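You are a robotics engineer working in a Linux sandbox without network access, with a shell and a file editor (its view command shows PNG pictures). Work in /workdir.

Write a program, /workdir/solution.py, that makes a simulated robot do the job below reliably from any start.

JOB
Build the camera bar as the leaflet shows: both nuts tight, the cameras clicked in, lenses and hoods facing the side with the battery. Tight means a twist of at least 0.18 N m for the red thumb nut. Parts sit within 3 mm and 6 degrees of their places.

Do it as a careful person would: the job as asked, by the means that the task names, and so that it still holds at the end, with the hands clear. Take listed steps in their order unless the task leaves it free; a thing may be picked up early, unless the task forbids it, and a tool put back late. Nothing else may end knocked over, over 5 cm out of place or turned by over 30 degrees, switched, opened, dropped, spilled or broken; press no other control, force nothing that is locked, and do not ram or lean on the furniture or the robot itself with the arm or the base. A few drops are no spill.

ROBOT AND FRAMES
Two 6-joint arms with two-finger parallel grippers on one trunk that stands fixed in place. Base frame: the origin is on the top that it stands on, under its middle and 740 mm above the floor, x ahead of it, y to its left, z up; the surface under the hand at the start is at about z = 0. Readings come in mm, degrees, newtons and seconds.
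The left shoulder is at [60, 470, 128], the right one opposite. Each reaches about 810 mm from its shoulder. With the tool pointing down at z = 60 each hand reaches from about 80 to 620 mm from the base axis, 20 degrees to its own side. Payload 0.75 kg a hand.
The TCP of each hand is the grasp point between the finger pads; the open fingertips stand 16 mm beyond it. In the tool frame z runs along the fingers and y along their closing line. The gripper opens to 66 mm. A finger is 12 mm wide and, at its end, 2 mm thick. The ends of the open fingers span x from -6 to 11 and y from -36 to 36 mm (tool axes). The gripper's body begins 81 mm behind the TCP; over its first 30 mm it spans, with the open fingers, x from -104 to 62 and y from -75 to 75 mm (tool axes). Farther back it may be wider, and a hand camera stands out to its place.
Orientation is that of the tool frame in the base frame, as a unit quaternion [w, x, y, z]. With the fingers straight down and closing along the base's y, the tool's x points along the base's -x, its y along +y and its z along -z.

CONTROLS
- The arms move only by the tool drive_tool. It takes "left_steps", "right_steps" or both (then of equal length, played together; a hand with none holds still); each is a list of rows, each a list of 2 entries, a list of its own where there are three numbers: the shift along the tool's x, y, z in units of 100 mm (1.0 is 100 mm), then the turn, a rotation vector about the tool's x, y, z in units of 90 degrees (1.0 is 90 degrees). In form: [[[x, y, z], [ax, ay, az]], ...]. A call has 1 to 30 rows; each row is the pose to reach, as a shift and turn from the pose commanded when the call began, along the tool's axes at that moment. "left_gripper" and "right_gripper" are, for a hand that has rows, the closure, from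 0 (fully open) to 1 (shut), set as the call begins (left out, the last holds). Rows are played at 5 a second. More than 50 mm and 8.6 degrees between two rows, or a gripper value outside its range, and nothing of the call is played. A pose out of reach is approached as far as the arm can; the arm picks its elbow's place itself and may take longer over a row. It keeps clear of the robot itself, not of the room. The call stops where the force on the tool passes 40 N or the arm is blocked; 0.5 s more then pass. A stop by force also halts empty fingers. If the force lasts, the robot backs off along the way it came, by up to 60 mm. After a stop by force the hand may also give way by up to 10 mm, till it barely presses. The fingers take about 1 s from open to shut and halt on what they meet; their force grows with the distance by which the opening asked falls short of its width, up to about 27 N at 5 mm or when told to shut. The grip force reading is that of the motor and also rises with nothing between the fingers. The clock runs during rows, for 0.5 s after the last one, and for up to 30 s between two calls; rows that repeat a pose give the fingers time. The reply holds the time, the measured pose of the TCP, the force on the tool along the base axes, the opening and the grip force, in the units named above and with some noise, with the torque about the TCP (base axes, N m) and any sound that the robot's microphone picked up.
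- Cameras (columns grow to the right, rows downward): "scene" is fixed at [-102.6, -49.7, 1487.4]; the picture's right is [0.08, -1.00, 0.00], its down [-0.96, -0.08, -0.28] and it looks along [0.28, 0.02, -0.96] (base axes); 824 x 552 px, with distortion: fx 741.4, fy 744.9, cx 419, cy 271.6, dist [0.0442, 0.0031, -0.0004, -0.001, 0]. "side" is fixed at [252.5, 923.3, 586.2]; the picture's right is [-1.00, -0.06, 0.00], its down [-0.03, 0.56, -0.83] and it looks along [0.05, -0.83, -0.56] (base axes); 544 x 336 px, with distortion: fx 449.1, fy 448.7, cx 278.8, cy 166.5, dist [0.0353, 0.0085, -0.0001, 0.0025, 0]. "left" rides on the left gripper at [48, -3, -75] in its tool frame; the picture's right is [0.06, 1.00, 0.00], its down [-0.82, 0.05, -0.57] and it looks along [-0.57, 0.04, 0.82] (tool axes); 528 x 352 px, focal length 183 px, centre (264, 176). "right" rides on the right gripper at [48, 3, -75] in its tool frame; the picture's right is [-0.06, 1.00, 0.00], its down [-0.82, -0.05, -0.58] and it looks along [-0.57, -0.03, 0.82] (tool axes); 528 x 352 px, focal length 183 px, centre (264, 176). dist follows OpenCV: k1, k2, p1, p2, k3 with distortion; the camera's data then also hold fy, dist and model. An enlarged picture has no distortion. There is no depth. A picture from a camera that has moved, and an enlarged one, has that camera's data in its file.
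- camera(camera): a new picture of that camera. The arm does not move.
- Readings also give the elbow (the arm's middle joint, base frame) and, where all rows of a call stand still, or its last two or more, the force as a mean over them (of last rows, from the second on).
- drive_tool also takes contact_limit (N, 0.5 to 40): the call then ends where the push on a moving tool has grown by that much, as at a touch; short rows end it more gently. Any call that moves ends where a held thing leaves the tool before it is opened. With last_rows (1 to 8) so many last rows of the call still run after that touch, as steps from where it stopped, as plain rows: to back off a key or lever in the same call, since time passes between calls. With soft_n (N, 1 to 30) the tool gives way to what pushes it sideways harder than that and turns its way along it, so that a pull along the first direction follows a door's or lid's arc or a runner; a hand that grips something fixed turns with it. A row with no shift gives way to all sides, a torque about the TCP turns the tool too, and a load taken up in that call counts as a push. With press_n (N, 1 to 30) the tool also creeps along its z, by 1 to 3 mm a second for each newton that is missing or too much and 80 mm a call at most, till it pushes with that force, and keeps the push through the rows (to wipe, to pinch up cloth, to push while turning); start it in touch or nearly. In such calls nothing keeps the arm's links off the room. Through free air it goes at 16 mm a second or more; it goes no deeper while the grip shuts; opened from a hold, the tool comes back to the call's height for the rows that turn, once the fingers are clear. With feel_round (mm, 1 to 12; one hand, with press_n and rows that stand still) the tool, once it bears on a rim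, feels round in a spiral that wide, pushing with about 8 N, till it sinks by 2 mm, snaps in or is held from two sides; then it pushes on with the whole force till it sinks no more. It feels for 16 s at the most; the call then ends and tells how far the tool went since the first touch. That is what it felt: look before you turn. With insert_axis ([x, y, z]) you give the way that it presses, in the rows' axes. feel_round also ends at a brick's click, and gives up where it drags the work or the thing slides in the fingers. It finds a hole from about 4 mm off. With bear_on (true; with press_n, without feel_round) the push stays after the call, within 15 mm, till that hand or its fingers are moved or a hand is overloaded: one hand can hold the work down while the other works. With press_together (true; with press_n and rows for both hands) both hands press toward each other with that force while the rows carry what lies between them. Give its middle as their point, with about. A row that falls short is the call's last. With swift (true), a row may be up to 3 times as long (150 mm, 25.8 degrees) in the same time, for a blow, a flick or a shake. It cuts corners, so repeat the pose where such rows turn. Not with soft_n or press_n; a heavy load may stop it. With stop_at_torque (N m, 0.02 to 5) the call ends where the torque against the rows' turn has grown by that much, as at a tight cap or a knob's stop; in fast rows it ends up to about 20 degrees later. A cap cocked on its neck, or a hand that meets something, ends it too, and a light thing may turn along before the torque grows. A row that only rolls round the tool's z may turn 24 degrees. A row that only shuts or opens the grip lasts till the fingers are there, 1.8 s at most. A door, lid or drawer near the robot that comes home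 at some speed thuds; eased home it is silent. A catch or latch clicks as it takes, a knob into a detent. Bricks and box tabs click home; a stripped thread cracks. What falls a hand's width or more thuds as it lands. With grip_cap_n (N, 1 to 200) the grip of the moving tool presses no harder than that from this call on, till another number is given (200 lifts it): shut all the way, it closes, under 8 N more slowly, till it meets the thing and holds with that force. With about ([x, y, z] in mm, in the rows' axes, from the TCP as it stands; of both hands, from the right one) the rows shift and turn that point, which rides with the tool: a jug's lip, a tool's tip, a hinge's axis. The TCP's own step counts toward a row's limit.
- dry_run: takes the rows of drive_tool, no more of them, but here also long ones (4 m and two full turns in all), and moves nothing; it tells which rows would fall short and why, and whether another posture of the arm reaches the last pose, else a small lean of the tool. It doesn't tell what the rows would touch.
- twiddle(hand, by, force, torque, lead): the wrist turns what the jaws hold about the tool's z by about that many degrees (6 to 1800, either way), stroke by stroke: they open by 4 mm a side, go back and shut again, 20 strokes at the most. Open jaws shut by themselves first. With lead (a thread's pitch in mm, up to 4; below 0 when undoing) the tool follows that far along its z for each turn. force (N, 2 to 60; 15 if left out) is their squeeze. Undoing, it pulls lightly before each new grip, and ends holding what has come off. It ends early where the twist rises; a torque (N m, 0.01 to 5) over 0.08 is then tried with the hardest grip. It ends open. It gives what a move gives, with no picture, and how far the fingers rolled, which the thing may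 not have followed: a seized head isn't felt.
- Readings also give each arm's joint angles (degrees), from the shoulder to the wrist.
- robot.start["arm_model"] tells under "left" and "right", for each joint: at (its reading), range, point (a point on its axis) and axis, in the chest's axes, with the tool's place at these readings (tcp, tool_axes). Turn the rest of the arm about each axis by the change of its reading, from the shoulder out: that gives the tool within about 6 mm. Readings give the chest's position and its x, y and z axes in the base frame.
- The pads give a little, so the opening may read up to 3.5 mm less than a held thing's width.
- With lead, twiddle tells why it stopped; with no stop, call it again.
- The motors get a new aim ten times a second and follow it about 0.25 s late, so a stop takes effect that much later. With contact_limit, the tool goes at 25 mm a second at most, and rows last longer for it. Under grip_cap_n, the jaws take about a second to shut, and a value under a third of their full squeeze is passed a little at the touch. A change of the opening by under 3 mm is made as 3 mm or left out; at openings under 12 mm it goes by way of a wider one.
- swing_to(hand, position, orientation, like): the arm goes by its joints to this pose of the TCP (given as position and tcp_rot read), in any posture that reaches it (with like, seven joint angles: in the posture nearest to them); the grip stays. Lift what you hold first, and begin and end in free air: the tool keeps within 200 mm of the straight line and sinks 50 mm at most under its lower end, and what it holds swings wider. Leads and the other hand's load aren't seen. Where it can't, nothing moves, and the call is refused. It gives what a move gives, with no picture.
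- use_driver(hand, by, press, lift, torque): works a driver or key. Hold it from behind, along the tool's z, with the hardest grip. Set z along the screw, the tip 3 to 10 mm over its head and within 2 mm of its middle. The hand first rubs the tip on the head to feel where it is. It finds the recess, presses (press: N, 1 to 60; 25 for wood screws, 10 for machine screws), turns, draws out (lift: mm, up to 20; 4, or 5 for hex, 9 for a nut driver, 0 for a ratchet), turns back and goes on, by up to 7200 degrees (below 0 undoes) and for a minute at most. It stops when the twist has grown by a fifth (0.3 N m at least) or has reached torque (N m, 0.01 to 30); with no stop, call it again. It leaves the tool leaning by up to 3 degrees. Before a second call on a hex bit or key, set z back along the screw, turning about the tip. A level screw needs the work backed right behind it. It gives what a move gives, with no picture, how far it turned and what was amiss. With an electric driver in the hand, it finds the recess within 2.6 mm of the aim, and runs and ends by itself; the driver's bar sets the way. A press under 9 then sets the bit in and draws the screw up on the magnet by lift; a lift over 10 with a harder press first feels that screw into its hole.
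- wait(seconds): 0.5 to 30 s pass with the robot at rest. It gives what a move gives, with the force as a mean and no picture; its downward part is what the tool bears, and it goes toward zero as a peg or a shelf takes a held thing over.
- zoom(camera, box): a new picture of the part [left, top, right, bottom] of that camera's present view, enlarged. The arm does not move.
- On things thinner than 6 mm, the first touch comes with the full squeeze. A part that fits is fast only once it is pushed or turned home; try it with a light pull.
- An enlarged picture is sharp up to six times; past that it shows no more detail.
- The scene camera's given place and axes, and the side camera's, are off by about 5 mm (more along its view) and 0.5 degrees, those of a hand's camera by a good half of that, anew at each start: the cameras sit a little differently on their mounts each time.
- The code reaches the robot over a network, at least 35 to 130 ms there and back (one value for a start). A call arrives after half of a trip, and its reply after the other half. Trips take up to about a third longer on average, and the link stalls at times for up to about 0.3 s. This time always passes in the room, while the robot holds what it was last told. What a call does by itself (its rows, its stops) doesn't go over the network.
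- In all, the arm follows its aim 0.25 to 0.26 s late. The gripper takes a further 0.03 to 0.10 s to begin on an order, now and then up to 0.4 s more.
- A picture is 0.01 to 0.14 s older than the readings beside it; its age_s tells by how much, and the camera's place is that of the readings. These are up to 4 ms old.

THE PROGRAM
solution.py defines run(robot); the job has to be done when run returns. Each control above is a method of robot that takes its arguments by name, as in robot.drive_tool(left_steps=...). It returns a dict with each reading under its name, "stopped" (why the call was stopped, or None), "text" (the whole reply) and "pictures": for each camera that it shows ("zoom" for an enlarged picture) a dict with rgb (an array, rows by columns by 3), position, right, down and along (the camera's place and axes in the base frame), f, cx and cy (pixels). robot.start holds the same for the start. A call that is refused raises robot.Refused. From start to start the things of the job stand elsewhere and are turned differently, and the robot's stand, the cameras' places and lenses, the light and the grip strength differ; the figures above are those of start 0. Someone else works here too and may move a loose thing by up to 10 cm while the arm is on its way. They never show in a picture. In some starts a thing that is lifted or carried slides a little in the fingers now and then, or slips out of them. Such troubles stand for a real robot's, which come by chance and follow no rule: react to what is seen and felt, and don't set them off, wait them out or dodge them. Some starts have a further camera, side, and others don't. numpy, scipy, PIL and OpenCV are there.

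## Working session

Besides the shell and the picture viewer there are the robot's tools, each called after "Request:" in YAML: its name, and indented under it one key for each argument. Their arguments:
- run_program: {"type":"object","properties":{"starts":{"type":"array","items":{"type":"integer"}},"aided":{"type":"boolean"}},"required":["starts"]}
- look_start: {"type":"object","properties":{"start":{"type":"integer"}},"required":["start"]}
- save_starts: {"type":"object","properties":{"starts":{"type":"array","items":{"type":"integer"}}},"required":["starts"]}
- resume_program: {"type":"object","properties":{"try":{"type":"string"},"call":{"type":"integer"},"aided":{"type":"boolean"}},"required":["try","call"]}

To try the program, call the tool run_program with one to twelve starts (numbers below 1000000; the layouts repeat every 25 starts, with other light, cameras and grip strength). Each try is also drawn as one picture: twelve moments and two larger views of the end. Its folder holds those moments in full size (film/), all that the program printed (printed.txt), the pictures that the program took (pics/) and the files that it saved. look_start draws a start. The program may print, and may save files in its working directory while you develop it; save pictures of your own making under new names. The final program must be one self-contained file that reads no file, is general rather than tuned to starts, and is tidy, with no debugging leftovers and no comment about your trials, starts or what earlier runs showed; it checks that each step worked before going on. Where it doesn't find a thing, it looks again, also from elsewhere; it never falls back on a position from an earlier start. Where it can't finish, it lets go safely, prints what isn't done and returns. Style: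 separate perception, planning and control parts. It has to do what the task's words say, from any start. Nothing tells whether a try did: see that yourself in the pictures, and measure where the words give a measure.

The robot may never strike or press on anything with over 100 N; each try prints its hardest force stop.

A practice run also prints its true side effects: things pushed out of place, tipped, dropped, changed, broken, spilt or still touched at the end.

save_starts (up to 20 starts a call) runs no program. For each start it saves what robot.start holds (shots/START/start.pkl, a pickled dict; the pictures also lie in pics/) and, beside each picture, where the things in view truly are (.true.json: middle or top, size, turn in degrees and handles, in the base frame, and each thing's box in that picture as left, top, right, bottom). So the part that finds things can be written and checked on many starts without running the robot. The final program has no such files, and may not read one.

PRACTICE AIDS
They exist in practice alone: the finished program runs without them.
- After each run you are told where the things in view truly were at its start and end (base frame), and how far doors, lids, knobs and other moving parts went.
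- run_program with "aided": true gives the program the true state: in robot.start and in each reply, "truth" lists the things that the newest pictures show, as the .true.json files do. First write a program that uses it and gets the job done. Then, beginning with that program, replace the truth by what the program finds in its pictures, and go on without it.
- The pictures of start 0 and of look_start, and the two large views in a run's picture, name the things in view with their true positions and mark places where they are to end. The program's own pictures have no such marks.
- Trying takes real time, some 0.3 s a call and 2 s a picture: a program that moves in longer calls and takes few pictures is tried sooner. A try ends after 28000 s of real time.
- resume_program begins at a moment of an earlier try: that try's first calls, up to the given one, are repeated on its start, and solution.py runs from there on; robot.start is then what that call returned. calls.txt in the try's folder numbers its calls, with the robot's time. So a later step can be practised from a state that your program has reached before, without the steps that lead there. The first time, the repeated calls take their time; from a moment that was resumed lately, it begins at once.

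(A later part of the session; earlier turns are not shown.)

```bash
cd /workdir; cat src/n_skills.py src/z_job.py dev/harness.py dev/build.sh dev/show.sh dev/off.py dev/t21.py
```

```text
# ======================================================================================
# CONTROL: taking, carrying and fitting parts
# ======================================================================================

class Handler:
    """Brings a part into a hand in such a way that it can be built in."""

    def __init__(self, world, mover, scout):
        self.world, self.mover, self.scout, self.arms = world, mover, scout, mover.arms

    def plan(self, step, thing, near=None):
        held = next(((arm.hand, arm.grasp) for arm in self.arms.values() if arm.thing is thing), None)
        planner = GraspPlanner(self.world, thing, self.mover.parked_bodies(), held)
        goal = Station(planner, self.world.place_of(step) @ step.entry, step.depth + 10, step.back, step.lean, 2.0)
        transfer = planner.plan(goal, False, near)
        if transfer is None or transfer.cost > 5:
            transfer = planner.plan(goal, True, near)
        log("  plan", thing.kind.name, thing.middle, describe(transfer))  # DEV
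        return transfer

    def choose(self, step):
        """The loose part that is easiest to bring to a step's place, with its first carry."""
        plans = [(thing, self.plan(step, thing)) for thing in self.world.loose(step.kind)]
        plans = [(thing, transfer) for thing, transfer in plans if transfer]
        if not plans:
            raise Mishap(f"no {step.kind.name} can be taken")
        return min(plans, key=lambda plan: plan[1].cost)

    def fetch(self, step):
        """Tells the arm that holds a part for the step, and the pose at which it can let the part go."""
        thing, transfer = self.choose(step)
        for _ in range(8):
            transfer = self.approach(step, thing, transfer)
            arm = self.arms[transfer.hand]
            slid = self.pick(arm, thing, transfer)
            unsure = len(thing.options) > 1
            if unsure:
                self.scout.show(arm)
            if unsure or slid:
                transfer = self.plan(step, thing)
                if transfer is None:
                    raise Mishap(f"the {thing.kind.name} cannot be set down as it is held")
            if transfer.last:
                return arm, transfer.end
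            self.set_down(arm, transfer.end)
            transfer = self.plan(step, thing)
            if transfer is None:
                break
        raise Mishap(f"the {thing.kind.name} cannot be turned as it is needed")

    def approach(self, step, thing, transfer):
        """Takes the open hand over a thing and plans anew with what its camera shows, till the plan stands."""
        for _ in range(5):
            arm, tool = self.arms[transfer.hand], transfer.start @ transfer.grasp.pose
            self.mover.park(self.mover.other(arm))
            router = self.mover.router(arm, transfer.grasp.opening)
            line = arm.kinematics.solve(np.array([tool @ shift(z=-back) for back in (42, 56, 70, 84)]))
            free = np.cumprod(np.r_[True, ((arm.kinematics.room(line) > 1) & (router.clearance(line) > 6))[1:]])
            if not self.mover.go(arm, line[free.sum() - 1], transfer.grasp.opening):
                raise Mishap(f"there is no way to the {thing.kind.name}")
            if not self.scout.inspect(arm, thing):
                self.world.things.remove(thing)
                raise Mishap(f"the {thing.kind.name} is not where it was")
            transfer = self.plan(step, thing, (arm.hand, tool))
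            if transfer is None:
                break
            if transfer.hand == arm.hand and np.less(gap_between(tool, transfer.start @ transfer.grasp.pose), (12, 12)).all():
                return transfer
        raise Mishap(f"the {thing.kind.name} cannot be taken as it lies")

    def pick(self, arm, thing, transfer):
        """Takes and lifts a thing; tells whether it sits in the hand otherwise than planned."""
        grasp, thing.pose = transfer.grasp, transfer.start
        self.move(arm, thing.pose @ grasp.pose @ shift(z=-42), pace=20, opening=grasp.opening)
        before = thing.pose
        if not self.scout.inspect(arm, thing) or gap_between(before, thing.pose)[1] > 45:
            raise Mishap(f"the {thing.kind.name} is not as it was")
        tool = thing.pose @ grasp.pose
        self.move(arm, tool @ shift(z=-30), tool @ shift(z=-1))
        arm.settle(tool, PINCH, 1.3, 1.0, 2)
        width = arm.grip(0.0)
        log("  grip", width, grasp.width, twist_between(tool, arm.pose))  # DEV
        if not -4.5 < width - grasp.width < 2.5:
            raise Mishap(f"the fingers did not shut on the {thing.kind.name}")
        arm.thing, arm.grasp = thing, Grasp(inverse(thing.pose) @ arm.pose, grasp.width)
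        arm.grasp.pose[:3, 3] -= arm.grasp.pose[:3, 1] * (arm.grasp.pose[:3, 1] @ (arm.grasp.pose - grasp.pose)[:3, 3])
        self.move(arm, shift(z=Station.RISE) @ arm.pose, pace=9)
        self.check_grip(arm)
        self.scout.check_held(arm)
        return not np.less(gap_between(grasp.pose, arm.grasp.pose), (3, 5)).all()

    @staticmethod
    def check_grip(arm):
        if arm.value("width") < arm.grasp.width - 5:
            raise Mishap(f"the {arm.thing.kind.name} has slipped out of the hand")

    @staticmethod
    def move(arm, *targets, **options):
        stopped = arm.line(*targets, **options)
        if stopped:
            raise Mishap(f"the {arm.hand} hand was stopped ({stopped})")

    def carry(self, arm, pose, rise):
        """Takes the held thing to so many mm over a pose."""
        if not self.mover.go(arm, arm.kinematics.solve(shift(z=rise) @ pose @ arm.grasp.pose)):
            raise Mishap(f"there is no way for the {arm.thing.kind.name}")
        self.check_grip(arm)

    def set_down(self, arm, pose):
        thing = arm.thing
        self.carry(arm, pose, Station.RISE)
        self.scout.check_held(arm)
        tool = pose @ arm.grasp.pose
        self.move(arm, shift(z=6) @ tool)
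        self.move(arm, shift(z=-1.5) @ tool, pace=5)
        thing.level = apply(pose, thing.kind.middle)[2] - thing.kind.height(pose) / 2
        self.let_go(arm, 42)
        if not self.scout.inspect(arm, thing):
            self.world.things.remove(thing)
            raise Mishap(f"the {thing.kind.name} did not stay where it was set down")

    def let_go(self, arm, back):
        """Opens the fingers, and draws them back along themselves."""
        arm.thing.pose = arm.pose @ inverse(arm.grasp.pose)
        opening, arm.thing, arm.grasp = arm.grasp.opening, None, None
        arm.grip(opening)
        self.move(arm, arm.pose @ shift(z=-back))
        arm.sync()


class Fitter:
    """Puts a held part in its place, and makes it fast there."""

    TIGHT = 0.34

    def __init__(self, world, scout, handler):
        self.world, self.scout, self.handler, self.mover = world, scout, handler, handler.mover

    def fit(self, arm, step, end):
        thing = arm.thing
        self.handler.carry(arm, end, step.depth + 10)
        checkpoint("over " + step.kind.name, (arm, step))  # DEV
        if step.kind is RECORDER:
            self.lay_in(arm, step)
        else:
            self.insert(arm, step)
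        self.handler.let_go(arm, step.back)
        off = self.scout.check_seat(arm, step, thing)
        step.thing = thing
        if step.kind is NUT:
            self.tighten(arm, step)
            off = self.scout.check_seat(arm, step, thing)

    def line_up(self, arm, step):
        """Holds the part over its place, in line with it; tells the tool's pose that seats it."""
        for _ in range(4):
            tool = self.scout.take_aim(arm, step)
            point = apply(inverse(arm.grasp.pose), (0, 0, 0))
            miss = np.hypot(*(apply(tool, point) - apply(arm.pose, point))[:2])
            turned = gap_between(tool, arm.pose)[1]
            log("  line up", miss, turned)  # DEV
            if miss < 2.5 and turned < 2:
                break
            self.handler.move(arm, shift(z=step.depth + 10) @ tool)
        return tool

    def enter(self, arm, step):
        """Lowers the part till it goes in; where it lands on a rim instead, it is lifted and tried a little aside.

        Tells the tool's pose that seats the part.
        """
        for _ in range(3):
            tool, hole = self.line_up(arm, step), HoleSearch()
            point = apply(inverse(arm.grasp.pose), (0, 0, 0))
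            for _ in range(7):
                aim = shift(*hole.likeliest()) @ tool
                self.handler.move(arm, shift(z=step.depth + 5) @ aim, pace=7)
                arm.settle(shift(z=step.depth + 4.5) @ aim, point)
                for deep in (4, 7):
                    self.handler.move(arm, shift(z=step.depth - deep) @ aim, pace=4, free=False)
                    landed = apply(arm.pose, point) - apply(tool, point)
                    log("  landed", hole.likeliest(), landed - step.depth * Z, arm.force)  # DEV
                    if landed[2] < step.depth - 3:
                        return shift(*landed[:2]) @ tool
                hole.rule_out(landed[:2])
            self.handler.move(arm, shift(z=step.depth + 10) @ tool, pace=7)
        raise Mishap(f"the {step.kind.name} does not go in")

    def insert(self, arm, step):
        tool = self.enter(arm, step)
        self.handler.move(arm, shift(z=4 if step.kind is NUT else -4) @ tool, pace=5, free=False)
        log("  down", twist_between(tool, arm.pose), arm.force)  # DEV
        if step.kind is CAMERA:
            checkpoint("camera in", (arm, step, tool))  # DEV
            arm.press(28)
            log("  pressed", twist_between(tool, arm.pose), arm.force)  # DEV

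    def tighten(self, arm, step):
        """Runs a nut down its stud, stroke by stroke, and pulls it tight."""
        nut, opening = step.thing, 36.0
        place = shift(*nut.pose[:2, 3], self.world.place_of(step)[2, 3])
        obstacles = Boxes.join(self.world.obstacles(nut), self.mover.other(arm).body)
        stroke = nut_stroke(Router(arm.kinematics, gripper_boxes(opening), obstacles), place)
        log("  stroke", len(stroke))  # DEV
        if len(stroke) < 4 or not self.mover.go(arm, arm.kinematics.solve(arm.kinematics.forward(stroke[0]) @ shift(z=-30)), opening):
            raise Mishap("there is no way to the nut")
        self.handler.move(arm, arm.kinematics.forward(stroke[0]), pace=7)
        for _ in range(360 // len(stroke)):
            self.grip_nut(arm, stroke[0])
            snug = arm.follow([stroke[1:] - stroke[0] + arm.joints], 48.0, free=False, stop_at_torque=0.12)
            log("  turned", arm.value("width"), twist_between(arm.kinematics.forward(stroke[0]), arm.pose), snug)  # DEV
            self.wind_back(arm, stroke, len(stroke) // 2 - 1 if snug else 0, opening)
            if snug:
                self.grip_nut(arm, stroke[len(stroke) // 2 - 1])
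                if self.pull_tight(arm):
                    arm.grip(opening)
                    self.handler.move(arm, arm.pose @ shift(z=-30))
                    return
                self.wind_back(arm, stroke, 0, opening)
        raise Mishap("the nut does not get tight")

    @staticmethod
    def grip_nut(arm, joints):
        arm.settle(arm.kinematics.forward(joints), PINCH, 1.0, 1.8, 3)
        arm.rest()
        if abs(arm.grip(0.0) - 24) > 3.5:
            raise Mishap("the fingers did not shut on the nut")

    @staticmethod
    def wind_back(arm, stroke, index, opening):
        """Opens the fingers and takes them back along a stroke to one of its poses."""
        arm.grip(opening)
        here = int(Router.stride(stroke, arm.joints).argmin())
        way = stroke[np.linspace(here, index, abs(here - index) + 1).astype(int)] - stroke[here] + arm.joints
        if arm.follow([way], 60.0):
            raise Mishap("the hand met something beside the nut")

    def pull_tight(self, arm):
        """Rolls the hand on in small steps; tells whether the twist has become enough."""
        twists = [0.0]
        for _ in range(14):
            arm.play([arm.aim @ turn(2, 3)] * 3)
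            twists.append(-arm.pose[:3, 2] @ arm.value("ft_torque"))
            if np.mean(twists[-2:]) > self.TIGHT:
                break
        log("  twists", np.array(twists))  # DEV
        return np.mean(twists[-2:]) > self.TIGHT

    def lay_in(self, arm, step):
        raise Failure("not yet")


# ======================================================================================
# THE JOB
# ======================================================================================

class Job:
    """Works through the leaflet."""

    def __init__(self, robot):
        self.link = Link(robot)
        calibration = Calibration(robot.start)
        self.world = World(calibration.kinematics)
        self.arms = {hand: Arm(hand, self.link, calibration) for hand in HANDS}
        self.mover = Mover(self.world, self.arms)
        self.scout = Scout(self.world, calibration, Eyes(self.link, calibration, self.arms), self.mover)
        self.handler = Handler(self.world, self.mover, self.scout)
        self.fitter = Fitter(self.world, self.scout, self.handler)

    def build(self):
        if not self.world.surveyed:
            self.scout.calibrate()
            self.scout.search([TRAY] + PARTS)
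        for step in self.world.steps:
            if step.thing is None:
                checkpoint(step.kind.name)  # DEV
                arm, end = self.handler.fetch(step)
                self.fitter.fit(arm, step, end)
        self.scout.clear_view()


def run(robot):
    job = Job(robot)
    job = dev_begin(job)  # DEV
    try:
        job.build()
    except (Failure, Mishap) as trouble:
        print("Not done:", trouble)
        log("NOT DONE", trouble)  # DEV


# ---- development harness ----
import io as _io, os as _os, pickle as _pickle, time as _time, json as _json, traceback as _tb
np.set_printoptions(precision=2, suppress=True, linewidth=200)
_DEV = {"calls": 0, "job": None, "t0": _time.time(), "pics": 0}
_OPT = _json.load(open('/workdir/dev/options.json'))
def _fmt(a):
    if isinstance(a, (float, np.floating)): return '%.2f' % a
    if isinstance(a, tuple): return '(' + ' '.join(_fmt(x) for x in a) + ')'
    if isinstance(a, np.ndarray): return '[' + ' '.join('%g' % round(float(x), 2) for x in a.ravel()) + ']'
    return str(a)
def log(*a):
    with open('log.txt', 'a') as f: print('%4d' % _DEV["calls"], *map(_fmt, a), file=f)
def note_call(control, arguments, reply):
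    _DEV["calls"] += 1
    lines = [l for l in reply["text"].split('\n') if 'sound' in l.lower() or 'heard' in l.lower() or 'microphone' in l.lower()]
    if reply.get("stopped") or lines: log('    !', control, reply.get("stopped"), lines)
    with open('replies.txt', 'a') as f: print(_DEV["calls"], control, {k: v for k, v in arguments.items() if 'steps' not in k}, '\n   ', reply["text"].replace('\n', ' | '), file=f)
def note_lag(q, move, lag):
    with open('lags.txt', 'a') as f: print(*np.r_[q, move, lag].round(3), file=f)
def extra_text(reply):
    return ' | '.join(l for l in reply["text"].split('\n') if not l.startswith(('left_', 'right_', 'chest', 'left joints', 'right joints')))
def describe(t):
    if t is None: return None
    return '%s cost %.1f %s tilt %s/%d end %s w %g' % (t.hand, t.cost, 'last' if t.last else 'relay', '-' if t.start is None else int(tilt_between((t.start @ t.grasp.pose)[:3, 2], -Z)), tilt_between((t.end @ t.grasp.pose)[:3, 2], -Z), _fmt(t.end[:3, 3].round()), t.grasp.width)
def keep_picture(view, items, tag):
    if not _OPT.get("pictures", True): return
    im = (255 * (np.clip(view.image[:, :, ::-1], 0, 255) / 255.) ** 0.7).astype(np.uint8).copy()
    for k, (shape, pose) in enumerate(items):
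        c = Contour(view, shape, pose, [it for j, it in enumerate(items) if j != k])
        for p, h in zip(c.pixels, c.half):
            cv2.line(im, tuple(int(x) for x in (p - 0.4 * h) * 16), tuple(int(x) for x in (p + 0.4 * h) * 16), ((0, 255, 0), (255, 0, 255))[k % 2], 1, cv2.LINE_AA, 4)
    _os.makedirs('dbg', exist_ok=True); cv2.imwrite('dbg/%04d_%s.jpg' % (_DEV["calls"], tag), im)
class _P(_pickle.Pickler):
    def persistent_id(self, o):
        if o is _DEV.get("robot"): return "robot"
        return self.names.get(id(o))
class _U(_pickle.Unpickler):
    def persistent_load(self, n): return _DEV["robot"] if n == "robot" else globals()[n]
def checkpoint(tag, extra=None):
    job = _DEV["job"]; log('== checkpoint', tag, 'sim %.0f s, real %.0f s, cpu %.0f s' % (job.link.reading["time"], _time.time() - _DEV["t0"], _time.process_time()))
    job.scout.calibration.sightings = []
    _os.makedirs('state', exist_ok=True)
    with open('state/%d.pkl' % _DEV["calls"], 'wb') as f:
        p = _P(f); p.names = {id(v): k for k, v in globals().items() if isinstance(v, (type, Kind)) and (isinstance(v, Kind) or v.__module__ == __name__)}
        p.dump((_DEV["calls"], job, extra))
    if tag == _OPT.get("stop"): raise Failure("stop at " + tag)
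def dev_begin(job):
    _DEV["robot"] = job.link.robot
    if job.link.reading.get("time", 1) > 0.5 or "left_position" not in job.link.reading: raise SystemExit
    _DEV["job"] = job
    return job
_run = run
def run(robot):
    _DEV["robot"] = robot
    if robot.start.get("time", 1) < 0.5: return _run(robot)
    _DEV["calls"], job, extra = _U(open(_OPT["resume"], 'rb')).load(); _DEV["job"] = job
    for old, new in zip(job.world.steps, leaflet_steps()):
        for k, v in vars(new).items():
            if k not in ("thing", "carriers") and (k not in vars(old) or k in ("place", "depth", "entry", "back", "lean")): setattr(old, k, v)
    job.fitter.mover = job.mover
    for arm in job.arms.values(): arm.synced = False
    try:
        if _OPT.get("script"): exec(open(_OPT["script"]).read(), globals()); script(job, extra)
        else: job.build()
    except (Failure, Mishap) as trouble: log("NOT DONE", trouble); print("Not done:", trouble)
#!/bin/bash
# build.sh [json options] : development build ; build.sh final : without the DEV lines
cd /workdir
if [ "$1" = final ]; then cat src/*.py | grep -v '# DEV$' > solution.py
else echo "${1:-{\}}" > dev/options.json; cat src/*.py dev/harness.py > solution.py; fi
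python3 -m py_compile solution.py && wc -l solution.py
#!/bin/bash
# dev/show.sh [run prefix] [lines]
d=$(ls -d /workdir/runs/${1:-}* | tail -1); echo $d
grep -v -E "neighbour|found|spots|travel|settle|  red |  foot |carrier 0.00${3:+|$3}" $d/log.txt | sed 's/; the commanded pose is now the measured one//; s/stopped in row/row/' | cut -c1-170 | tail -${2:-70}
"""offline helpers: exec(open('/workdir/dev/off.py').read())"""
import glob, json, pickle, sys, os, types
os.environ['OMP_NUM_THREADS']='1'
for _f in sorted(glob.glob('/workdir/src/*.py'))+['/workdir/dev/harness.py']: exec(compile(open(_f).read(),_f,'exec'),globals())
def log(*a):
    if VERBOSE: print(*map(_fmt,a))
VERBOSE=True
def keep_picture(*a): pass
def load(path):
    _DEV['robot']=None
    n,job,extra=_U(open(path,'rb')).load(); _DEV['job']=job
    return job,extra
def pic(path):
    d=json.load(open(path[:-4]+'.json')); d['rgb']=cv2.imread(path)[:,:,::-1].copy(); return d
def draw(view,items,scale=2,gamma=0.6):
    im=cv2.resize((255*(view.image[:,:,::-1]/255.)**gamma).astype(np.uint8),None,fx=scale,fy=scale,interpolation=cv2.INTER_CUBIC)
    for k,(shape,pose) in enumerate(items):
        c=Contour(view,shape,pose,[it for j,it in enumerate(items) if j!=k])
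        for p,h in zip(c.pixels,c.half):
            a=((p-h*0.5+0.5)*scale-0.5)*16; b=((p+h*0.5+0.5)*scale-0.5)*16
            cv2.line(im,tuple(int(x) for x in a),tuple(int(x) for x in b),((0,255,0),(255,0,255))[k%2],1,cv2.LINE_AA,4)
    return im
exec(open('/workdir/dev/off.py').read())
job,_=load('runs/021_start3/state/540.pkl')
w=job.world; step=[s for s in w.steps if s.thing is None][0]
for thing in w.loose(CAMERA):
    t=job.handler.plan(step,thing); arm=job.arms[t.hand]; old=thing.pose
    arm.thing,arm.grasp=thing,t.grasp
    print(thing.options,thing.votes, (t.start@t.grasp.pose)[:3,2], t.grasp.pose[:3,2], (t.start[:3,:3]@CAMERA.spots[0,1]))
    router=job.mover.router(arm); view=job.scout.eyes.outlook('scene'); k=arm.kinematics
    joints = np.random.default_rng(0).uniform((-80, -40, 30, -90, 15, -160), (80, 40, 130, 90, 110, 160), (20000, 6))
    poses = k.forward(joints) @ inverse(t.grasp.pose)
    middles, normals = poses[:, :3, 3], poses[:, :3, :3] @ thing.kind.spots[0, 1]
    facing = (unit(view.pose[:3, 3] - middles) * normals).sum(axis=1)
    a,b,c=(facing > 0.75), (np.abs(middles[:, 2] - 400) < 150), view.inside(view.project(middles)[0], 50)
    print(a.sum(),(a&b).sum(),(a&c).sum(),(a&b&c).sum(), facing[b&c].max(), len(showings(router,thing,t.grasp,view)))
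    arm.thing=None
```

```bash
cd /workdir; cat src/c_vision.py src/d_calibration.py
```

```text
# ======================================================================================
# PERCEPTION: pictures and the edges in them
# ======================================================================================

class View:
    """One picture without distortion, with the camera's pose as it is read and as it is believed."""

    def __init__(self, picture):
        rgb = np.ascontiguousarray(picture["rgb"])
        self.focal = np.array([picture["f"], picture.get("fy", picture["f"])], float)
        self.centre = np.array([picture["cx"], picture["cy"]], float) - 0.5
        if np.any(picture.get("dist", 0)):
            matrix = np.array([[self.focal[0], 0, self.centre[0]], [0, self.focal[1], self.centre[1]], [0, 0, 1]])
            rgb = cv2.undistort(rgb, matrix, np.array(picture["dist"], float))
        self.image = cv2.GaussianBlur(rgb.astype(np.float32), (0, 0), 0.6)
        self.size = np.array(rgb.shape[1::-1])
        axes = np.column_stack([picture["right"], picture["down"], picture["along"]])
        self.read = frame(Rotation.from_matrix(axes).as_matrix(), picture["position"])
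        self.pose, self.blockers, self.camera, self.joints, self.tool = self.read, [], None, None, None

    def around(self, point, radius, pixel):
        """The part of the picture within a radius of a point, scaled so that a pixel is that many mm there."""
        middle, depth = self.project(point)
        scale = min(depth / self.focal[0] / pixel, 1.5)
        part, half = copy.copy(self), int(radius * self.focal[0] * scale / depth)
        low = np.maximum(middle * scale - half, 0).round()
        part.size = np.maximum(np.minimum(middle * scale + half, self.size * scale) - low, 8).astype(int)
        part.focal, part.centre = self.focal * scale, self.centre * scale - low
        matrix = np.column_stack([np.eye(2) * scale, -low])
        part.image = cv2.warpAffine(self.image, matrix, tuple(part.size), borderMode=cv2.BORDER_REPLICATE)
        return part

    def silhouette(self, shape, pose, grow=0):
        """The mask of the pixels that a shape covers, grown or shrunk by some pixels."""
        mask = np.zeros(self.size[::-1], np.uint8)
        for corners in shape.corners:
            pixels, depth = self.project(apply(pose, corners))
            if depth.min() > 5:
                cv2.fillConvexPoly(mask, cv2.convexHull(np.clip(pixels, -2e4, 2e4).round().astype(np.int32)), 1)
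        disc = cv2.getStructuringElement(cv2.MORPH_ELLIPSE, (2 * abs(grow) + 1,) * 2)
        return (cv2.dilate if grow > 0 else cv2.erode)(mask, disc) > 0

    def project(self, points):
        local = apply(inverse(self.pose), points)
        depth = np.maximum(local[..., 2:], 1e-3)
        return local[..., :2] / depth * self.focal + self.centre, local[..., 2]

    def inside(self, pixels, margin=0):
        return np.all((pixels >= margin) & (pixels <= self.size - 1 - margin), axis=-1)

    def rays(self, pixels):
        flat = (np.asarray(pixels, float) - self.centre) / self.focal
        return np.concatenate([flat, np.ones_like(flat[..., :1])], axis=-1) @ self.pose[:3, :3].T

    def on_level(self, pixels, z):
        """Where the pixels' rays meet the level z."""
        rays, eye = self.rays(pixels), self.pose[:3, 3]
        return eye + rays * ((z - eye[2]) / rays[..., 2:])

    def hidden(self, points, others):
        """Which points are behind one of the (shape, pose) pairs or behind the view's own blockers."""
        hidden = np.zeros(len(points), bool)
        for shape, pose in itertools.chain(others, self.blockers):
            back = inverse(pose)
            hidden |= shape.hides(apply(back, self.pose[:3, 3]), apply(back, points))
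        return hidden

    def sample(self, pixels, image=None):
        pixels = np.asarray(pixels, np.float32)
        flat = pixels.reshape(-1, 2)
        padded = np.resize(flat, ((len(flat) // 1024 + 1) * 1024, 2)).reshape(-1, 1024, 2)
        image = self.image if image is None else image
        values = cv2.remap(image, padded, None, cv2.INTER_LINEAR, borderMode=cv2.BORDER_REPLICATE)
        return values.reshape((-1,) + image.shape[2:])[:len(flat)].reshape(pixels.shape[:-1] + image.shape[2:])


class Contour:
    """Short pieces of the edges that a view shows of a shape at a pose."""

    def __init__(self, view, shape, pose, others=(), spacing=11.0):
        table = shape.edges
        ends = [view.project(apply(pose, table[:, k:k + 3])) for k in (0, 3)]
        near = np.maximum(np.minimum(ends[0][1], ends[1][1]), 25.0)
        length = np.linalg.norm(table[:, 3:6] - table[:, :3], axis=1)
        span = np.minimum(np.linalg.norm(ends[1][0] - ends[0][0], axis=1), 2 * length * view.focal[0] / near)
        counts = np.clip(np.round(span / spacing), 1, 80).astype(int)
        index = np.repeat(np.arange(len(table)), counts)
        share = (np.concatenate([np.arange(n) for n in counts]) + 0.5) / counts[index]
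        self.index, self.share = index, share
        eye = apply(inverse(pose), view.pose[:3, 3])
        points, outward, weight = self.locate(table, eye)
        step = (table[index, 3:6] - table[index, :3]) / counts[index, None] * 0.4
        pixels, depth = view.project(apply(pose, points))
        keep = (weight > 0) & (depth > 20) & view.inside(pixels, 3)
        for offset in (-1, 1):
            probe = (points + 0.35 * outward + offset * step)[keep]
            keep[keep] = ~(shape.hides(eye, probe) | view.hidden(apply(pose, probe), others))
        half = (view.project(apply(pose, points + step))[0] - view.project(apply(pose, points - step))[0]) / 2
        size = np.linalg.norm(half, axis=1)
        keep &= size > 0.3
        self.index, self.share, self.points = index[keep], share[keep], points[keep]
        self.pixels, self.half = pixels[keep], half[keep]
        self.normal = unit(self.half[:, ::-1] * (1, -1))
        self.weight = weight[keep] * np.minimum(size[keep] / (0.4 * spacing), 1.0)
        self.offsets = self.strengths = None

    def locate(self, table, eye):
        """The pieces' middles as the eye sees them, the way out of the shape there, and their weights."""
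        row = table[self.index]
        along = unit(row[:, 3:6] - row[:, :3])
        axis = row[:, :3] + self.share[:, None] * (row[:, 3:6] - row[:, :3])
        n1, n2, radius = row[:, 6:9], row[:, 9:12], row[:, 12]
        sight = eye - axis
        rod = ~n1.any(axis=1)
        seen1, seen2 = (n1 * sight).sum(1) > radius, (n2 * sight).sum(1) > radius
        across = sight - along * (sight * along).sum(1, keepdims=True)
        side = unit(np.cross(along, across))
        side *= np.where(rod, np.where(np.arange(len(row)) % 2, 1, -1), np.sign((side * (n1 + n2)).sum(1)))[:, None]
        lean = np.clip(radius / np.maximum(np.linalg.norm(across, axis=1), 1e-6), 0, 0.9)[:, None]
        tangent = side * np.sqrt(1 - lean ** 2) + unit(across) * lean
        crease = (seen1 & seen2) | ((radius == 0) & ~rod)
        outward = np.where(crease[:, None], unit(n1 + n2), tangent)
        weight = row[:, 13] * (rod | seen1 | seen2) / np.where(crease, 1 + radius ** 2, 1)
        return axis + radius[:, None] * outward, outward, weight

    def search(self, view, reach, keep=3):
        """Finds the few strongest steps of colour across each piece, within reach pixels."""
        steps = np.arange(-reach - 1.5, reach + 1.6, 0.75)
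        lines = self.pixels[:, None] + np.linspace(-1, 1, 5)[:, None] * self.half[:, None]
        profile = view.sample(lines[:, :, None] + steps[:, None] * self.normal[:, None, None]).mean(axis=1)
        change = profile[:, 2:] - profile[:, :-2]
        grey = change.mean(axis=2, keepdims=True)
        slope = np.sqrt(grey[..., 0] ** 2 + 1.5 * ((change - grey) ** 2).sum(axis=2))
        before, here, after = slope[:, :-2], slope[:, 1:-1], slope[:, 2:]
        where = steps[2:-2] + 0.75 * 0.5 * (before - after) / np.minimum(before - 2 * here + after, -1e-6)
        contrast = here / (np.sqrt(profile[:, 2:-2].mean(axis=2) + 10.0) * 0.9)
        strength = np.where((here > before) & (here >= after), contrast ** 2 / (1 + contrast ** 2), 0.0)
        best = np.argsort(-strength, axis=1)[:, :keep]
        self.strengths = np.take_along_axis(strength, best, 1)
        self.offsets = np.where(self.strengths > 0, np.take_along_axis(where, best, 1), 1e3)
        return self

    def match(self, view, pose, blur):
        """How far each piece lies from its step in pixels, and how sure that match is (0 to 1)."""
        moved = ((view.project(apply(pose, self.points))[0] - self.pixels) * self.normal).sum(1)
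        apart = self.offsets - moved[:, None]
        odds = self.strengths * np.exp(-0.5 * (apart / blur) ** 2)
        total = odds.sum(1)
        return (odds * apart).sum(1) / (total + 1e-12), total / (total + 0.12)

    def rows(self, view, pose, pivot):
        """How the pieces move across their edges, in pixels, with a twist of the shape about the pivot."""
        world = apply(pose, self.points)
        local = apply(inverse(view.pose), world)
        scaled = self.normal * view.focal / local[:, 2:]
        gradient = np.column_stack([scaled, -(scaled * local[:, :2]).sum(1) / local[:, 2]]) @ view.pose[:3, :3].T
        return np.hstack([gradient, np.radians(np.cross(world - pivot, gradient))])


class EdgeMap:
    """How strong an edge of each of eight directions is near each pixel of an image."""

    def __init__(self, image, slack):
        image = cv2.GaussianBlur(image, (0, 0), 0.3 + 0.15 * slack)
        grey = image.mean(axis=2, keepdims=True)
        channels = np.concatenate([grey, 1.2 * (image - grey)], axis=2)
        scale = (1.0 + 0.15 * slack) / (np.sqrt(grey + 10.0) * 0.9 * 8 / 1.5)
        gx, gy = (cv2.Sobel(channels, cv2.CV_32F, *order) * scale for order in ((1, 0), (0, 1)))
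        xx, xy, yy = (cv2.GaussianBlur((a * b).sum(axis=2), (0, 0), 0.8) for a, b in ((gx, gx), (gx, gy), (gy, gy)))
        disc = cv2.getStructuringElement(cv2.MORPH_ELLIPSE, (2 * int(slack) + 1,) * 2)
        layers = []
        for angle in np.arange(8) * np.pi / 8:
            c, s = np.cos(angle), np.sin(angle)
            across, along = c * c * xx + 2 * c * s * xy + s * s * yy, s * s * xx - 2 * c * s * xy + c * c * yy
            energy = np.maximum(across - 4 * along, 0)
            layer = cv2.GaussianBlur(cv2.dilate(energy / (0.6 + energy), disc), (0, 0), 0.3 + 0.4 * slack)
            layers.append(layer - 0.5 * cv2.blur(layer, (8 * int(slack) + 9,) * 2))
        self.layers = np.pad(np.stack(layers).astype(np.float32), ((0, 0), (1, 1), (1, 1)))

    def score(self, pixels, normals, weights):
        """The mean response of pieces at pixels (placings, pieces, 2) with these normals and weights."""
        layer = np.round(np.arctan2(normals[..., 1], normals[..., 0]) * 8 / np.pi).astype(int) % 8
        u = np.clip(np.round(pixels[..., 0]).astype(int) + 1, 0, self.layers.shape[2] - 1)
        v = np.clip(np.round(pixels[..., 1]).astype(int) + 1, 0, self.layers.shape[1] - 1)
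        return self.layers[layer, v, u] @ weights / weights.sum()


def likely_poses(view, shape, pose, covariance, others=(), count=6, slack=3):
    """Tries many poses drawn from the covariance of a twist and returns the few that suit the edges best."""
    contour = Contour(view, shape, pose, others)
    if len(contour.points) < 5:
        return [pose]
    random = np.random.default_rng(0)
    chosen = random.permutation(len(contour.points))[:140]
    values, vectors = np.linalg.eigh(covariance)
    draws = random.standard_normal((12000, 6)) * 1.3
    twists = draws @ (vectors * np.sqrt(np.maximum(values, 0))).T
    spins = Rotation.from_rotvec(twists[:, 3:], degrees=True).as_matrix()
    world = (contour.points[chosen] @ pose[:3, :3].T) @ spins.transpose(0, 2, 1) + (pose[:3, 3] + twists[:, :3])[:, None]
    pixels = view.project(world)[0]
    scores = EdgeMap(view.image, slack).score(pixels, contour.normal[chosen], contour.weight[chosen])
    found = []
    for k in np.argsort(-scores)[:400]:
        if all(np.abs(pixels[k] - pixels[j]).mean() > 0.7 * slack for j in found):
            found.append(k)
            if len(found) == count:
                break
    return [nudged(pose, twists[k]) for k in found]


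class Fit:
    """The pose near a guess at which a shape's edges lie best on those in some views.

    score is the share of the edges that is found, seen their length in pieces, and information the
    inverse covariance of the pose's twist from the pictures alone.
    """

    def __init__(self, views, shape, guess, doubt, others=(), reaches=(6, 4, 3, 2), start=None):
        self.pose, prior = guess if start is None else start, np.linalg.inv(doubt)
        for reach in reaches:
            contours = [(view, Contour(view, shape, self.pose, others).search(view, reach)) for view in views]
            for blur in reach * np.array([0.6, 0.45, 0.35, 0.3]):
                self.information, pull = np.eye(6) * 1e-6, -prior @ twist_between(guess, self.pose)
                for view, contour in contours:
                    apart, sure = contour.match(view, self.pose, blur)
                    rows = contour.rows(view, self.pose, self.pose[:3, 3])
                    weighted = rows.T * (sure * contour.weight / blur ** 2)
                    self.information, pull = self.information + weighted @ rows, pull + weighted @ apart
                self.pose = nudged(self.pose, np.linalg.solve(self.information + prior, pull))
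        self.seen = sum(contour.weight.sum() for _, contour in contours)
        self.score = sum(c.match(view, self.pose, 0.7)[1] @ c.weight for view, c in contours) / (self.seen + 2.0)
        self.doubt = np.linalg.inv(self.information + prior)

    @classmethod
    def anywhere(cls, view, shape, guess, doubt, others=(), count=6):
        """The best fit within the whole of the doubt, which may be many pixels wide."""
        starts = [guess] + likely_poses(view, shape, guess, doubt, others, count)
        return max((cls([view], shape, guess, doubt, others, (5, 3, 2), start) for start in starts),
                   key=lambda fit: fit.score)

    @classmethod
    def closely(cls, views, shape, guess, doubt, others=()):
        """The best fit in a wide view, the first one, refined with closer views."""
        rough = cls.anywhere(views[0], shape, guess, doubt, others)
        return cls(views, shape, guess, doubt, others, start=rough.pose)


def tints(image):
    """Redness, blueness and lightness on a logarithmic scale."""
    red, green, blue = np.moveaxis(np.log(image + 4.0), -1, 0)
    return np.stack([red - green, blue - green, (red + green + blue) / 3], axis=-1)


def shows(view, kind, fit):
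    """Whether a fit is good enough to be a thing of its kind; a knurled nut is told by its colour instead."""
    if kind is not NUT:
        return fit.score > 0.5
    redness, body = tints(view.image)[..., 0], view.silhouette(kind.shape, fit.pose, -2)
    for shape, pose in view.blockers:
        body &= ~view.silhouette(shape, pose)
    log("   red", (redness[body] > np.percentile(redness, 20) + 0.3).mean() if body.any() else None)  # DEV
    return fit.score > 0.2 and body.any() and (redness[body] > np.percentile(redness, 20) + 0.3).mean() > 0.75


def spots_in_view(kind, pose, view, others=()):
    """The pixels of those of a kind's spots that face the camera with nothing in their way."""
    points, normals = apply(pose, kind.spots[:, 0] + kind.spots[:, 1]), kind.spots[:, 1] @ pose[:3, :3].T
    pixels, depth = view.project(points)
    facing = (unit(view.pose[:3, 3] - points) * normals).sum(axis=1) > 0.3
    return pixels[facing & (depth > 0) & view.inside(pixels, 3) & ~view.hidden(points, others)]


def spot_votes(kind, pose, view, others=()):
    """For each lookalike, 1 if the view shows its spots, -1 if it shows the plain body there, else 0."""
    votes = np.zeros(len(kind.lookalikes))
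    body = view.silhouette(kind.shape, pose, -1)
    if not len(kind.spots) or not body.any():
        return votes
    hue = np.r_[COLOURS[kind.colour][:2], 0.0]
    tone = (tints(cv2.GaussianBlur(view.image, (0, 0), 1.5)) @ (unit(hue) / 0.22 if hue.any() else Z / 0.9)).astype(np.float32)
    seen = [view.sample(pixels, tone) if len(pixels) > 1 else np.zeros(0)
            for pixels in (spots_in_view(kind, pose @ alike, view, others) for alike in kind.lookalikes)]
    for k, tones in enumerate(seen):
        if len(tones):
            plain = np.percentile(tone[body], 70) if hue.any() else np.concatenate(seen).max()
            votes[k] = 1 if np.median(tones) < plain - 1 else -1
            log("   spots", kind.name, k, plain - tones)  # DEV
    return votes

# ======================================================================================
# PERCEPTION: where the hands and the cameras truly are
# ======================================================================================

class Calibration:
    """Estimates the joints' offsets, the cameras' mounts and the arms' mounts from sightings of the foot.

    nominal holds the arms as the readings describe them, kinematics the arms where they truly stand.
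    """

    SLICES = {"left": slice(0, 18), "right": slice(18, 36), "scene": slice(36, 42), "foot": slice(42, 45)}
    ARM_SPREAD = [1.0, 0.5, 0.5, 2.5, 2.5, 3.5] + [3.0, 3.0, 3.5, 0.35, 0.35, 0.35] + [3.0, 3.0, 2.0, 0.5, 0.5, 0.1]
    SPREAD = np.array(ARM_SPREAD * 2 + [5.0, 5.0, 10.0, 0.5, 0.5, 0.5] + [30.0, 30.0, 5.0])
    JITTER = np.diag([0.25, 0.25, 0.3, 0.08, 0.08, 0.06]) ** 2

    def __init__(self, start):
        self.nominal, self.kinematics = ({hand: Kinematics(hand, start) for hand in HANDS} for _ in range(2))
        self.begin(np.eye(4))

    def begin(self, foot):
        self.values, self.covariance = np.zeros(len(self.SPREAD)), np.diag(self.SPREAD ** 2)
        self.foot_guess, self.sightings = FOOT.levelled(foot, 0.0), []

    def offsets(self, hand):
        return self.values[self.SLICES[hand]][:6]

    def camera(self, view, values=None):
        """Where a view's camera truly is."""
        own = (self.values if values is None else values)[self.SLICES[view.camera]]
        if view.camera == "scene":
            return nudged(view.read, own)
        arm = self.nominal[view.camera]
        true, read = arm.forward([view.joints + own[:6], view.joints])
        mount = nudged(arm.shoulder, own[12:]) @ inverse(arm.shoulder)
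        return mount @ true @ inverse(read) @ view.read @ nudged(np.eye(4), own[6:12])

    def foot(self, values=None):
        x, y, yaw = (self.values if values is None else values)[self.SLICES["foot"]]
        return nudged(self.foot_guess, np.array([x, y, 0, 0, 0, yaw]))

    def _seen(self, view, values):
        return view.read @ inverse(self.camera(view, values)) @ self.foot(values)

    def _jacobian(self, view):
        here = self._seen(view, self.values)
        jacobian = np.zeros((6, len(self.values)))
        for k in itertools.chain(*(range(s.start, s.stop) for s in (self.SLICES[view.camera], self.SLICES["foot"]))):
            moved = self.values.copy()
            moved[k] += 0.01
            jacobian[:, k] = twist_between(here, self._seen(view, moved)) / 0.01
        return here, jacobian

    def foot_doubt(self, view):
        """The covariance of the twist by which the foot may seem to be off in this view."""
        jacobian = self._jacobian(view)[1]
        return jacobian @ self.covariance @ jacobian.T + 4 * self.JITTER

    def add(self, view, foot, information):
        """Takes in the pose at which the view shows the foot, with the information matrix of its twist."""
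        weight = np.linalg.inv(np.linalg.inv(information) + self.JITTER)
        self.sightings.append((view, view.read @ inverse(view.pose) @ foot, weight))
        for _ in range(4):
            normal, pull = np.diag(self.SPREAD ** -2), -self.values / self.SPREAD ** 2
            for seen_in, seen, weight in self.sightings:
                expected, jacobian = self._jacobian(seen_in)
                miss = twist_between(expected, seen)
                trust = weight / (1 + miss @ weight @ miss / 40)
                normal, pull = normal + jacobian.T @ trust @ jacobian, pull + jacobian.T @ trust @ miss
            self.covariance = np.linalg.inv(normal)
            self.values = self.values + self.covariance @ pull

        for hand in HANDS:
            self.kinematics[hand].shoulder = nudged(self.nominal[hand].shoulder, self.values[self.SLICES[hand]][12:])
```

```bash
cd /workdir; cat src/e_survey.py; ls; ls dev shots runs | head -150
```

```text
# ======================================================================================
# PERCEPTION: finding things anywhere on the table
# ======================================================================================

def joined(tiles):
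    """One picture from enlarged pictures of a camera that has not moved."""
    focal = tiles[0]["f"]
    corners = np.array([(np.array([(0, 0), tile["rgb"].shape[1::-1]]) - (tile["cx"], tile["cy"])) * focal / tile["f"]
                        for tile in tiles])
    low = corners[:, 0].min(axis=0)
    size = tuple(np.ceil(corners[:, 1].max(axis=0) - low).astype(int))
    total = np.zeros(size[::-1] + (4,), np.float32)
    for tile, corner in zip(tiles, corners[:, 0]):
        scale = focal / tile["f"]
        ramp = np.minimum.outer(*(np.minimum(np.arange(n), np.arange(n)[::-1]) for n in tile["rgb"].shape[:2]))
        layers = (np.dstack([tile["rgb"], np.ones(ramp.shape)]) * ramp[..., None]).astype(np.float32)
        total += cv2.warpAffine(layers, np.column_stack([np.eye(2) * scale, corner - low + (scale - 1) / 2]), size)
    return dict(tiles[0], rgb=total[..., :3] / np.maximum(total[..., 3:], 1e-6), cx=-low[0], cy=-low[1])


def table_grid(step, z=0.0):
    """Points all over the table's top, or over it."""
    x, y = np.meshgrid(np.arange(-30, 730, step), np.arange(-660, 660, step), indexing="ij")
    return np.dstack([x, y, np.full(x.shape, z)])


class Plan:
    """What a view shows on one level, as if seen from straight above."""

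    def __init__(self, view, step, z):
        self.points = table_grid(step, z)
        self.pixels, depth = view.project(self.points)
        self.known = view.inside(self.pixels) & (depth > 0)
        self.image = view.sample(self.pixels, cv2.GaussianBlur(view.image, (0, 0), 0.3 * step))


class Survey:
    """Finds things in one view by their outlines and colours; the wooden top tells what is grey in its light."""

    WOOD, DAYLIGHT = np.array([0.15, -0.44, 0.0]), np.array([-0.6, 0.8])
    ABOVE = View({"rgb": np.zeros((400, 400, 3)), "f": 1e4, "cx": 200, "cy": 200,
                  "right": X, "down": -Y, "along": -Z, "position": (0, 0, 1e4)})

    def __init__(self, view, level_at):
        self.view, self.level_at = copy.copy(view), level_at
        self.free = np.ones(view.size[::-1], np.float32)
        for shape, pose in view.blockers:
            self.free[view.silhouette(shape, pose, 2)] = 0
        plan = Plan(view, 10.0, 0.0)
        top = tints(plan.image[plan.known])
        top = top[top[:, 2] > 3.0]
        self.grey = np.median(top[top[:, 1] < np.percentile(top[:, 1], 35)], axis=0) - self.WOOD

    def take(self, kind, pose):
        """Leaves what this thing covers out of further searches."""
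        if kind is not TRAY:
            self.view.blockers = self.view.blockers + [(kind.shape, pose)]
            self.free[self.view.silhouette(kind.shape, pose, 2)] = 0

    def likeness(self, image, kind):
        """How well each pixel has a kind's hue, and its lightness."""
        red, blue, spread, _ = COLOURS[kind.colour]
        tint = tints(image) - self.grey
        off = tint[..., :2] - (red, blue)
        if red == 0:
            off -= np.clip(off @ self.DAYLIGHT, 0, 0.2)[..., None] * self.DAYLIGHT
        hue = np.exp(-0.5 * (off ** 2).sum(axis=-1) / spread ** 2)
        return hue.astype(np.float32), tint[..., 2].astype(np.float32)

    def candidates(self, kind, rest, count):
        """The poses at which the top of a kind that lies in some way suits the view best."""
        lying = kind.rests[rest]
        size = np.abs(lying[:3, :3]) @ kind.size
        outline = Contour(self.ABOVE, kind.shape, lying, spacing=np.clip(size[:2].max() / 10, 4, 14))
        points = apply(lying, outline.points)
        step, height = 2.0 if size.max() < 150 else 3.5, np.median(points[:, 2])
        plan = Plan(self.view, step, height + 2)
        layers = np.pad(EdgeMap(plan.image, 1).layers[:, 1:-1, 1:-1], ((0, 0), (70, 70), (70, 70)))
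        hue, light = self.likeness(plan.image, kind)
        colour = 0.8 * hue + np.float32({"white": 0.25, "metal": 0.25, "dark": -0.1}.get(kind.colour, 0)) * light
        rows, columns = hue.shape
        offsets = np.indices((2 * int(np.hypot(*size[:2]) / 2 / step) + 9,) * 2).transpose(1, 2, 0)
        offsets = (offsets - offsets.mean()) * step
        best, best_yaw = np.full(hue.shape, -1.0), np.zeros(hue.shape)
        period = 360 if kind is FOOT else 90 if abs(size[0] - size[1]) < 1 else 180
        for yaw in np.arange(0, period, np.clip(600 / size[:2].max(), 3, 15)):
            spin = turn(2, yaw)[:2, :2]
            normals = (outline.normal * (1, -1)) @ spin.T
            directions = np.round(np.arctan2(normals[:, 0], normals[:, 1]) * 8 / np.pi).astype(int) % 8
            total = np.zeros(hue.shape, np.float32)
            for (row, column), layer, weight in zip((points[:, :2] @ spin.T / step).round().astype(int) + 70,
                                                    directions, outline.weight / outline.weight.sum()):
                total += np.float32(weight) * layers[layer, row:row + rows, column:column + columns]
            outside = (np.abs(offsets @ spin) - size[:2] / 2).max(axis=-1)
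            within, ring = outside < -1, (outside > 1) & (outside < 4 * step)
            kernel = (within / within.sum() - ring / ring.sum()).astype(np.float32)
            total += cv2.filter2D(colour, -1, kernel)
            best_yaw[total > best] = yaw
            best = np.maximum(best, total)
        best = np.where(plan.known, (best + 0.3 * cv2.blur(hue, (9, 9))) * self.view.sample(plan.pixels, self.free), 0)
        found = []
        while len(found) < count and best.max() > 0.35:
            row, column = np.unravel_index(best.argmax(), best.shape)
            level = self.level_at(plan.points[row, column]) if kind in PARTS else 0.0
            x, y, _ = self.view.on_level(plan.pixels[row, column], level + height)
            found.append(kind.resting(rest, x, y, level, best_yaw[row, column]))
            cv2.circle(best, (int(column), int(row)), int(0.6 * size[:2].min() / step) + 5, 0.0, -1)
        return found

    def examine(self, kind, pose):
        """A mark for a kind near a pose, and the pose that earns it."""
        scale = np.linalg.norm(kind.size)
        view = self.view.around(apply(pose, kind.middle), 0.6 * scale + 30, 0.45 + scale / 400)
        fit = Fit([view], kind.shape, pose, np.diag([6, 6, 0.2, 0.05, 0.05, 6]) ** 2, reaches=(7, 4, 2.5))
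        free = self.view.sample(self.view.project(view.on_level(np.indices(view.size).T, 0.0))[0], self.free) > 0.9
        body = kind.shape if kind is not UPRIGHT else Shape().block((-10, -10, 99), (10, 10, 100))
        whole = view.silhouette(body, fit.pose, -1)
        ring = view.silhouette(body, fit.pose, 9) & ~view.silhouette(body, fit.pose, 2) & free
        if (whole & free).sum() <= 0.4 * whole.sum() or not ring.any():
            return 0.0, pose
        hue, light = self.likeness(view.image, kind)
        stands_out = np.median(light[whole & free]) - np.median(light[ring]) - COLOURS[kind.colour][3]
        hue, hue_around = hue[whole & free].mean(), hue[ring].mean()
        mark = fit.score * min(hue / 0.45, 1) * np.clip(1 + 1.5 * stands_out, 0, 1) + 0.3 * (hue - hue_around)
        return mark + (0.2 if kind in (NUT, TRAY) else 0.12 if kind is UPRIGHT else 0.0), fit.pose

    def marked(self, kind, count, rests):
        """Marks and poses for a kind that lies in one of these ways, the best first."""
        marked = []
        for rest in rests:
            for pose in self.candidates(kind, rest, count + 5):
                middle = apply(pose, kind.middle)
                turned = shift(*middle) @ turn(2, 180) @ shift(*-middle) @ pose
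                marked += [self.examine(kind, guess) for guess in ([pose, turned] if kind in (FOOT, HOOD) else [pose])]
        return sorted(marked, key=lambda entry: -entry[0])

    def find(self, wanted, any_way=False):
        """(kind, pose) pairs for up to so many things of each wanted kind; the clearest are taken first."""
        found, marked = [], {}
        for least, kind in itertools.product((0.92, 0.76), wanted):
            missing = wanted[kind] - sum(other is kind for other, _ in found)
            if missing > 0 and kind not in marked:
                marked[kind] = self.marked(kind, missing, list(kind.rests)[:None if any_way else kind.usual])
            for mark, pose in marked.get(kind, ()):
                if mark > least and missing > 0 and all(
                        kind.boxes.at(pose).clearance(other.boxes.at(at)) > -3 for other, at in found):
                    found.append((kind, pose))
                    log("  found", kind.name, round(mark, 2), apply(pose, kind.middle), pose[2, :3].round())  # DEV
                    self.take(kind, pose)
                    missing -= 1
        return found

    def leaflet(self):
        """The pose of the leaflet, which leans back and faces the robot; if unsure, as near as it could stand."""
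        view = self.view.around(np.array([560.0, 0, 100]), 520, 2.8)
        fit = Fit.anywhere(view, LEAFLET.shape, shift(500), np.diag([50, 70, 4, 0.3, 0.5, 2]) ** 2, count=8)
        log("  leaflet", fit.score, fit.pose[:3, 3])  # DEV
        if fit.score < 0.55:
            return shift(460)
        self.take(LEAFLET, fit.pose)
        return fit.pose
__pycache__
dev
pics
runs
shots
solution.py
src
start0
dev:
a.txt
b.txt
build.sh
calib.pkl
calvals.pkl
data.py
e1.py
e2.py
e3.py
e4.py
e5.py
e6.py
explib.py
harness.py
lagfit.py
mont.py
mosaics.pkl
off.py
options.json
parts0.py
replies.py
rows0.pkl
rows31.pkl
s1.py
s2.py
s3.py
s4.py
s5.py
s6.py
show.sh
t1.py
t10.py
t11.py
t12.py
t13.py
t14.py
t15.py
t16.py
t17.py
t18.py
t19.py
t2.py
t20.py
t21.py
t22.py
t23.py
t24.py
t3.py
t4.py
t5.py
t5b.py
t6.py
t7.py
t8.py
t9.py
util.py
world0.pkl
world26.pkl
world27.pkl
world28.pkl
world29.pkl
world30.pkl
world31.pkl
world32.pkl
world33.pkl
world34.pkl
world35.pkl
world36.pkl

runs:
001_start0
003_start5
004_start0
005_start0
006_start0
006_start10
006_start3
007_start5
008_start0
008_start26
008_start27
008_start28
008_start29
008_start30
008_start31
008_start32
008_start33
008_start34
008_start35
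008_start36
009_start5
010_start3
011_start3
012_start3
013_start3
014_start3
015_start3
016_start3
017_start3
018_start3
019_start3
020_start3
021_start3

shots:
0
1
10
11
12
2
3
4
5
6
7
8
9
```

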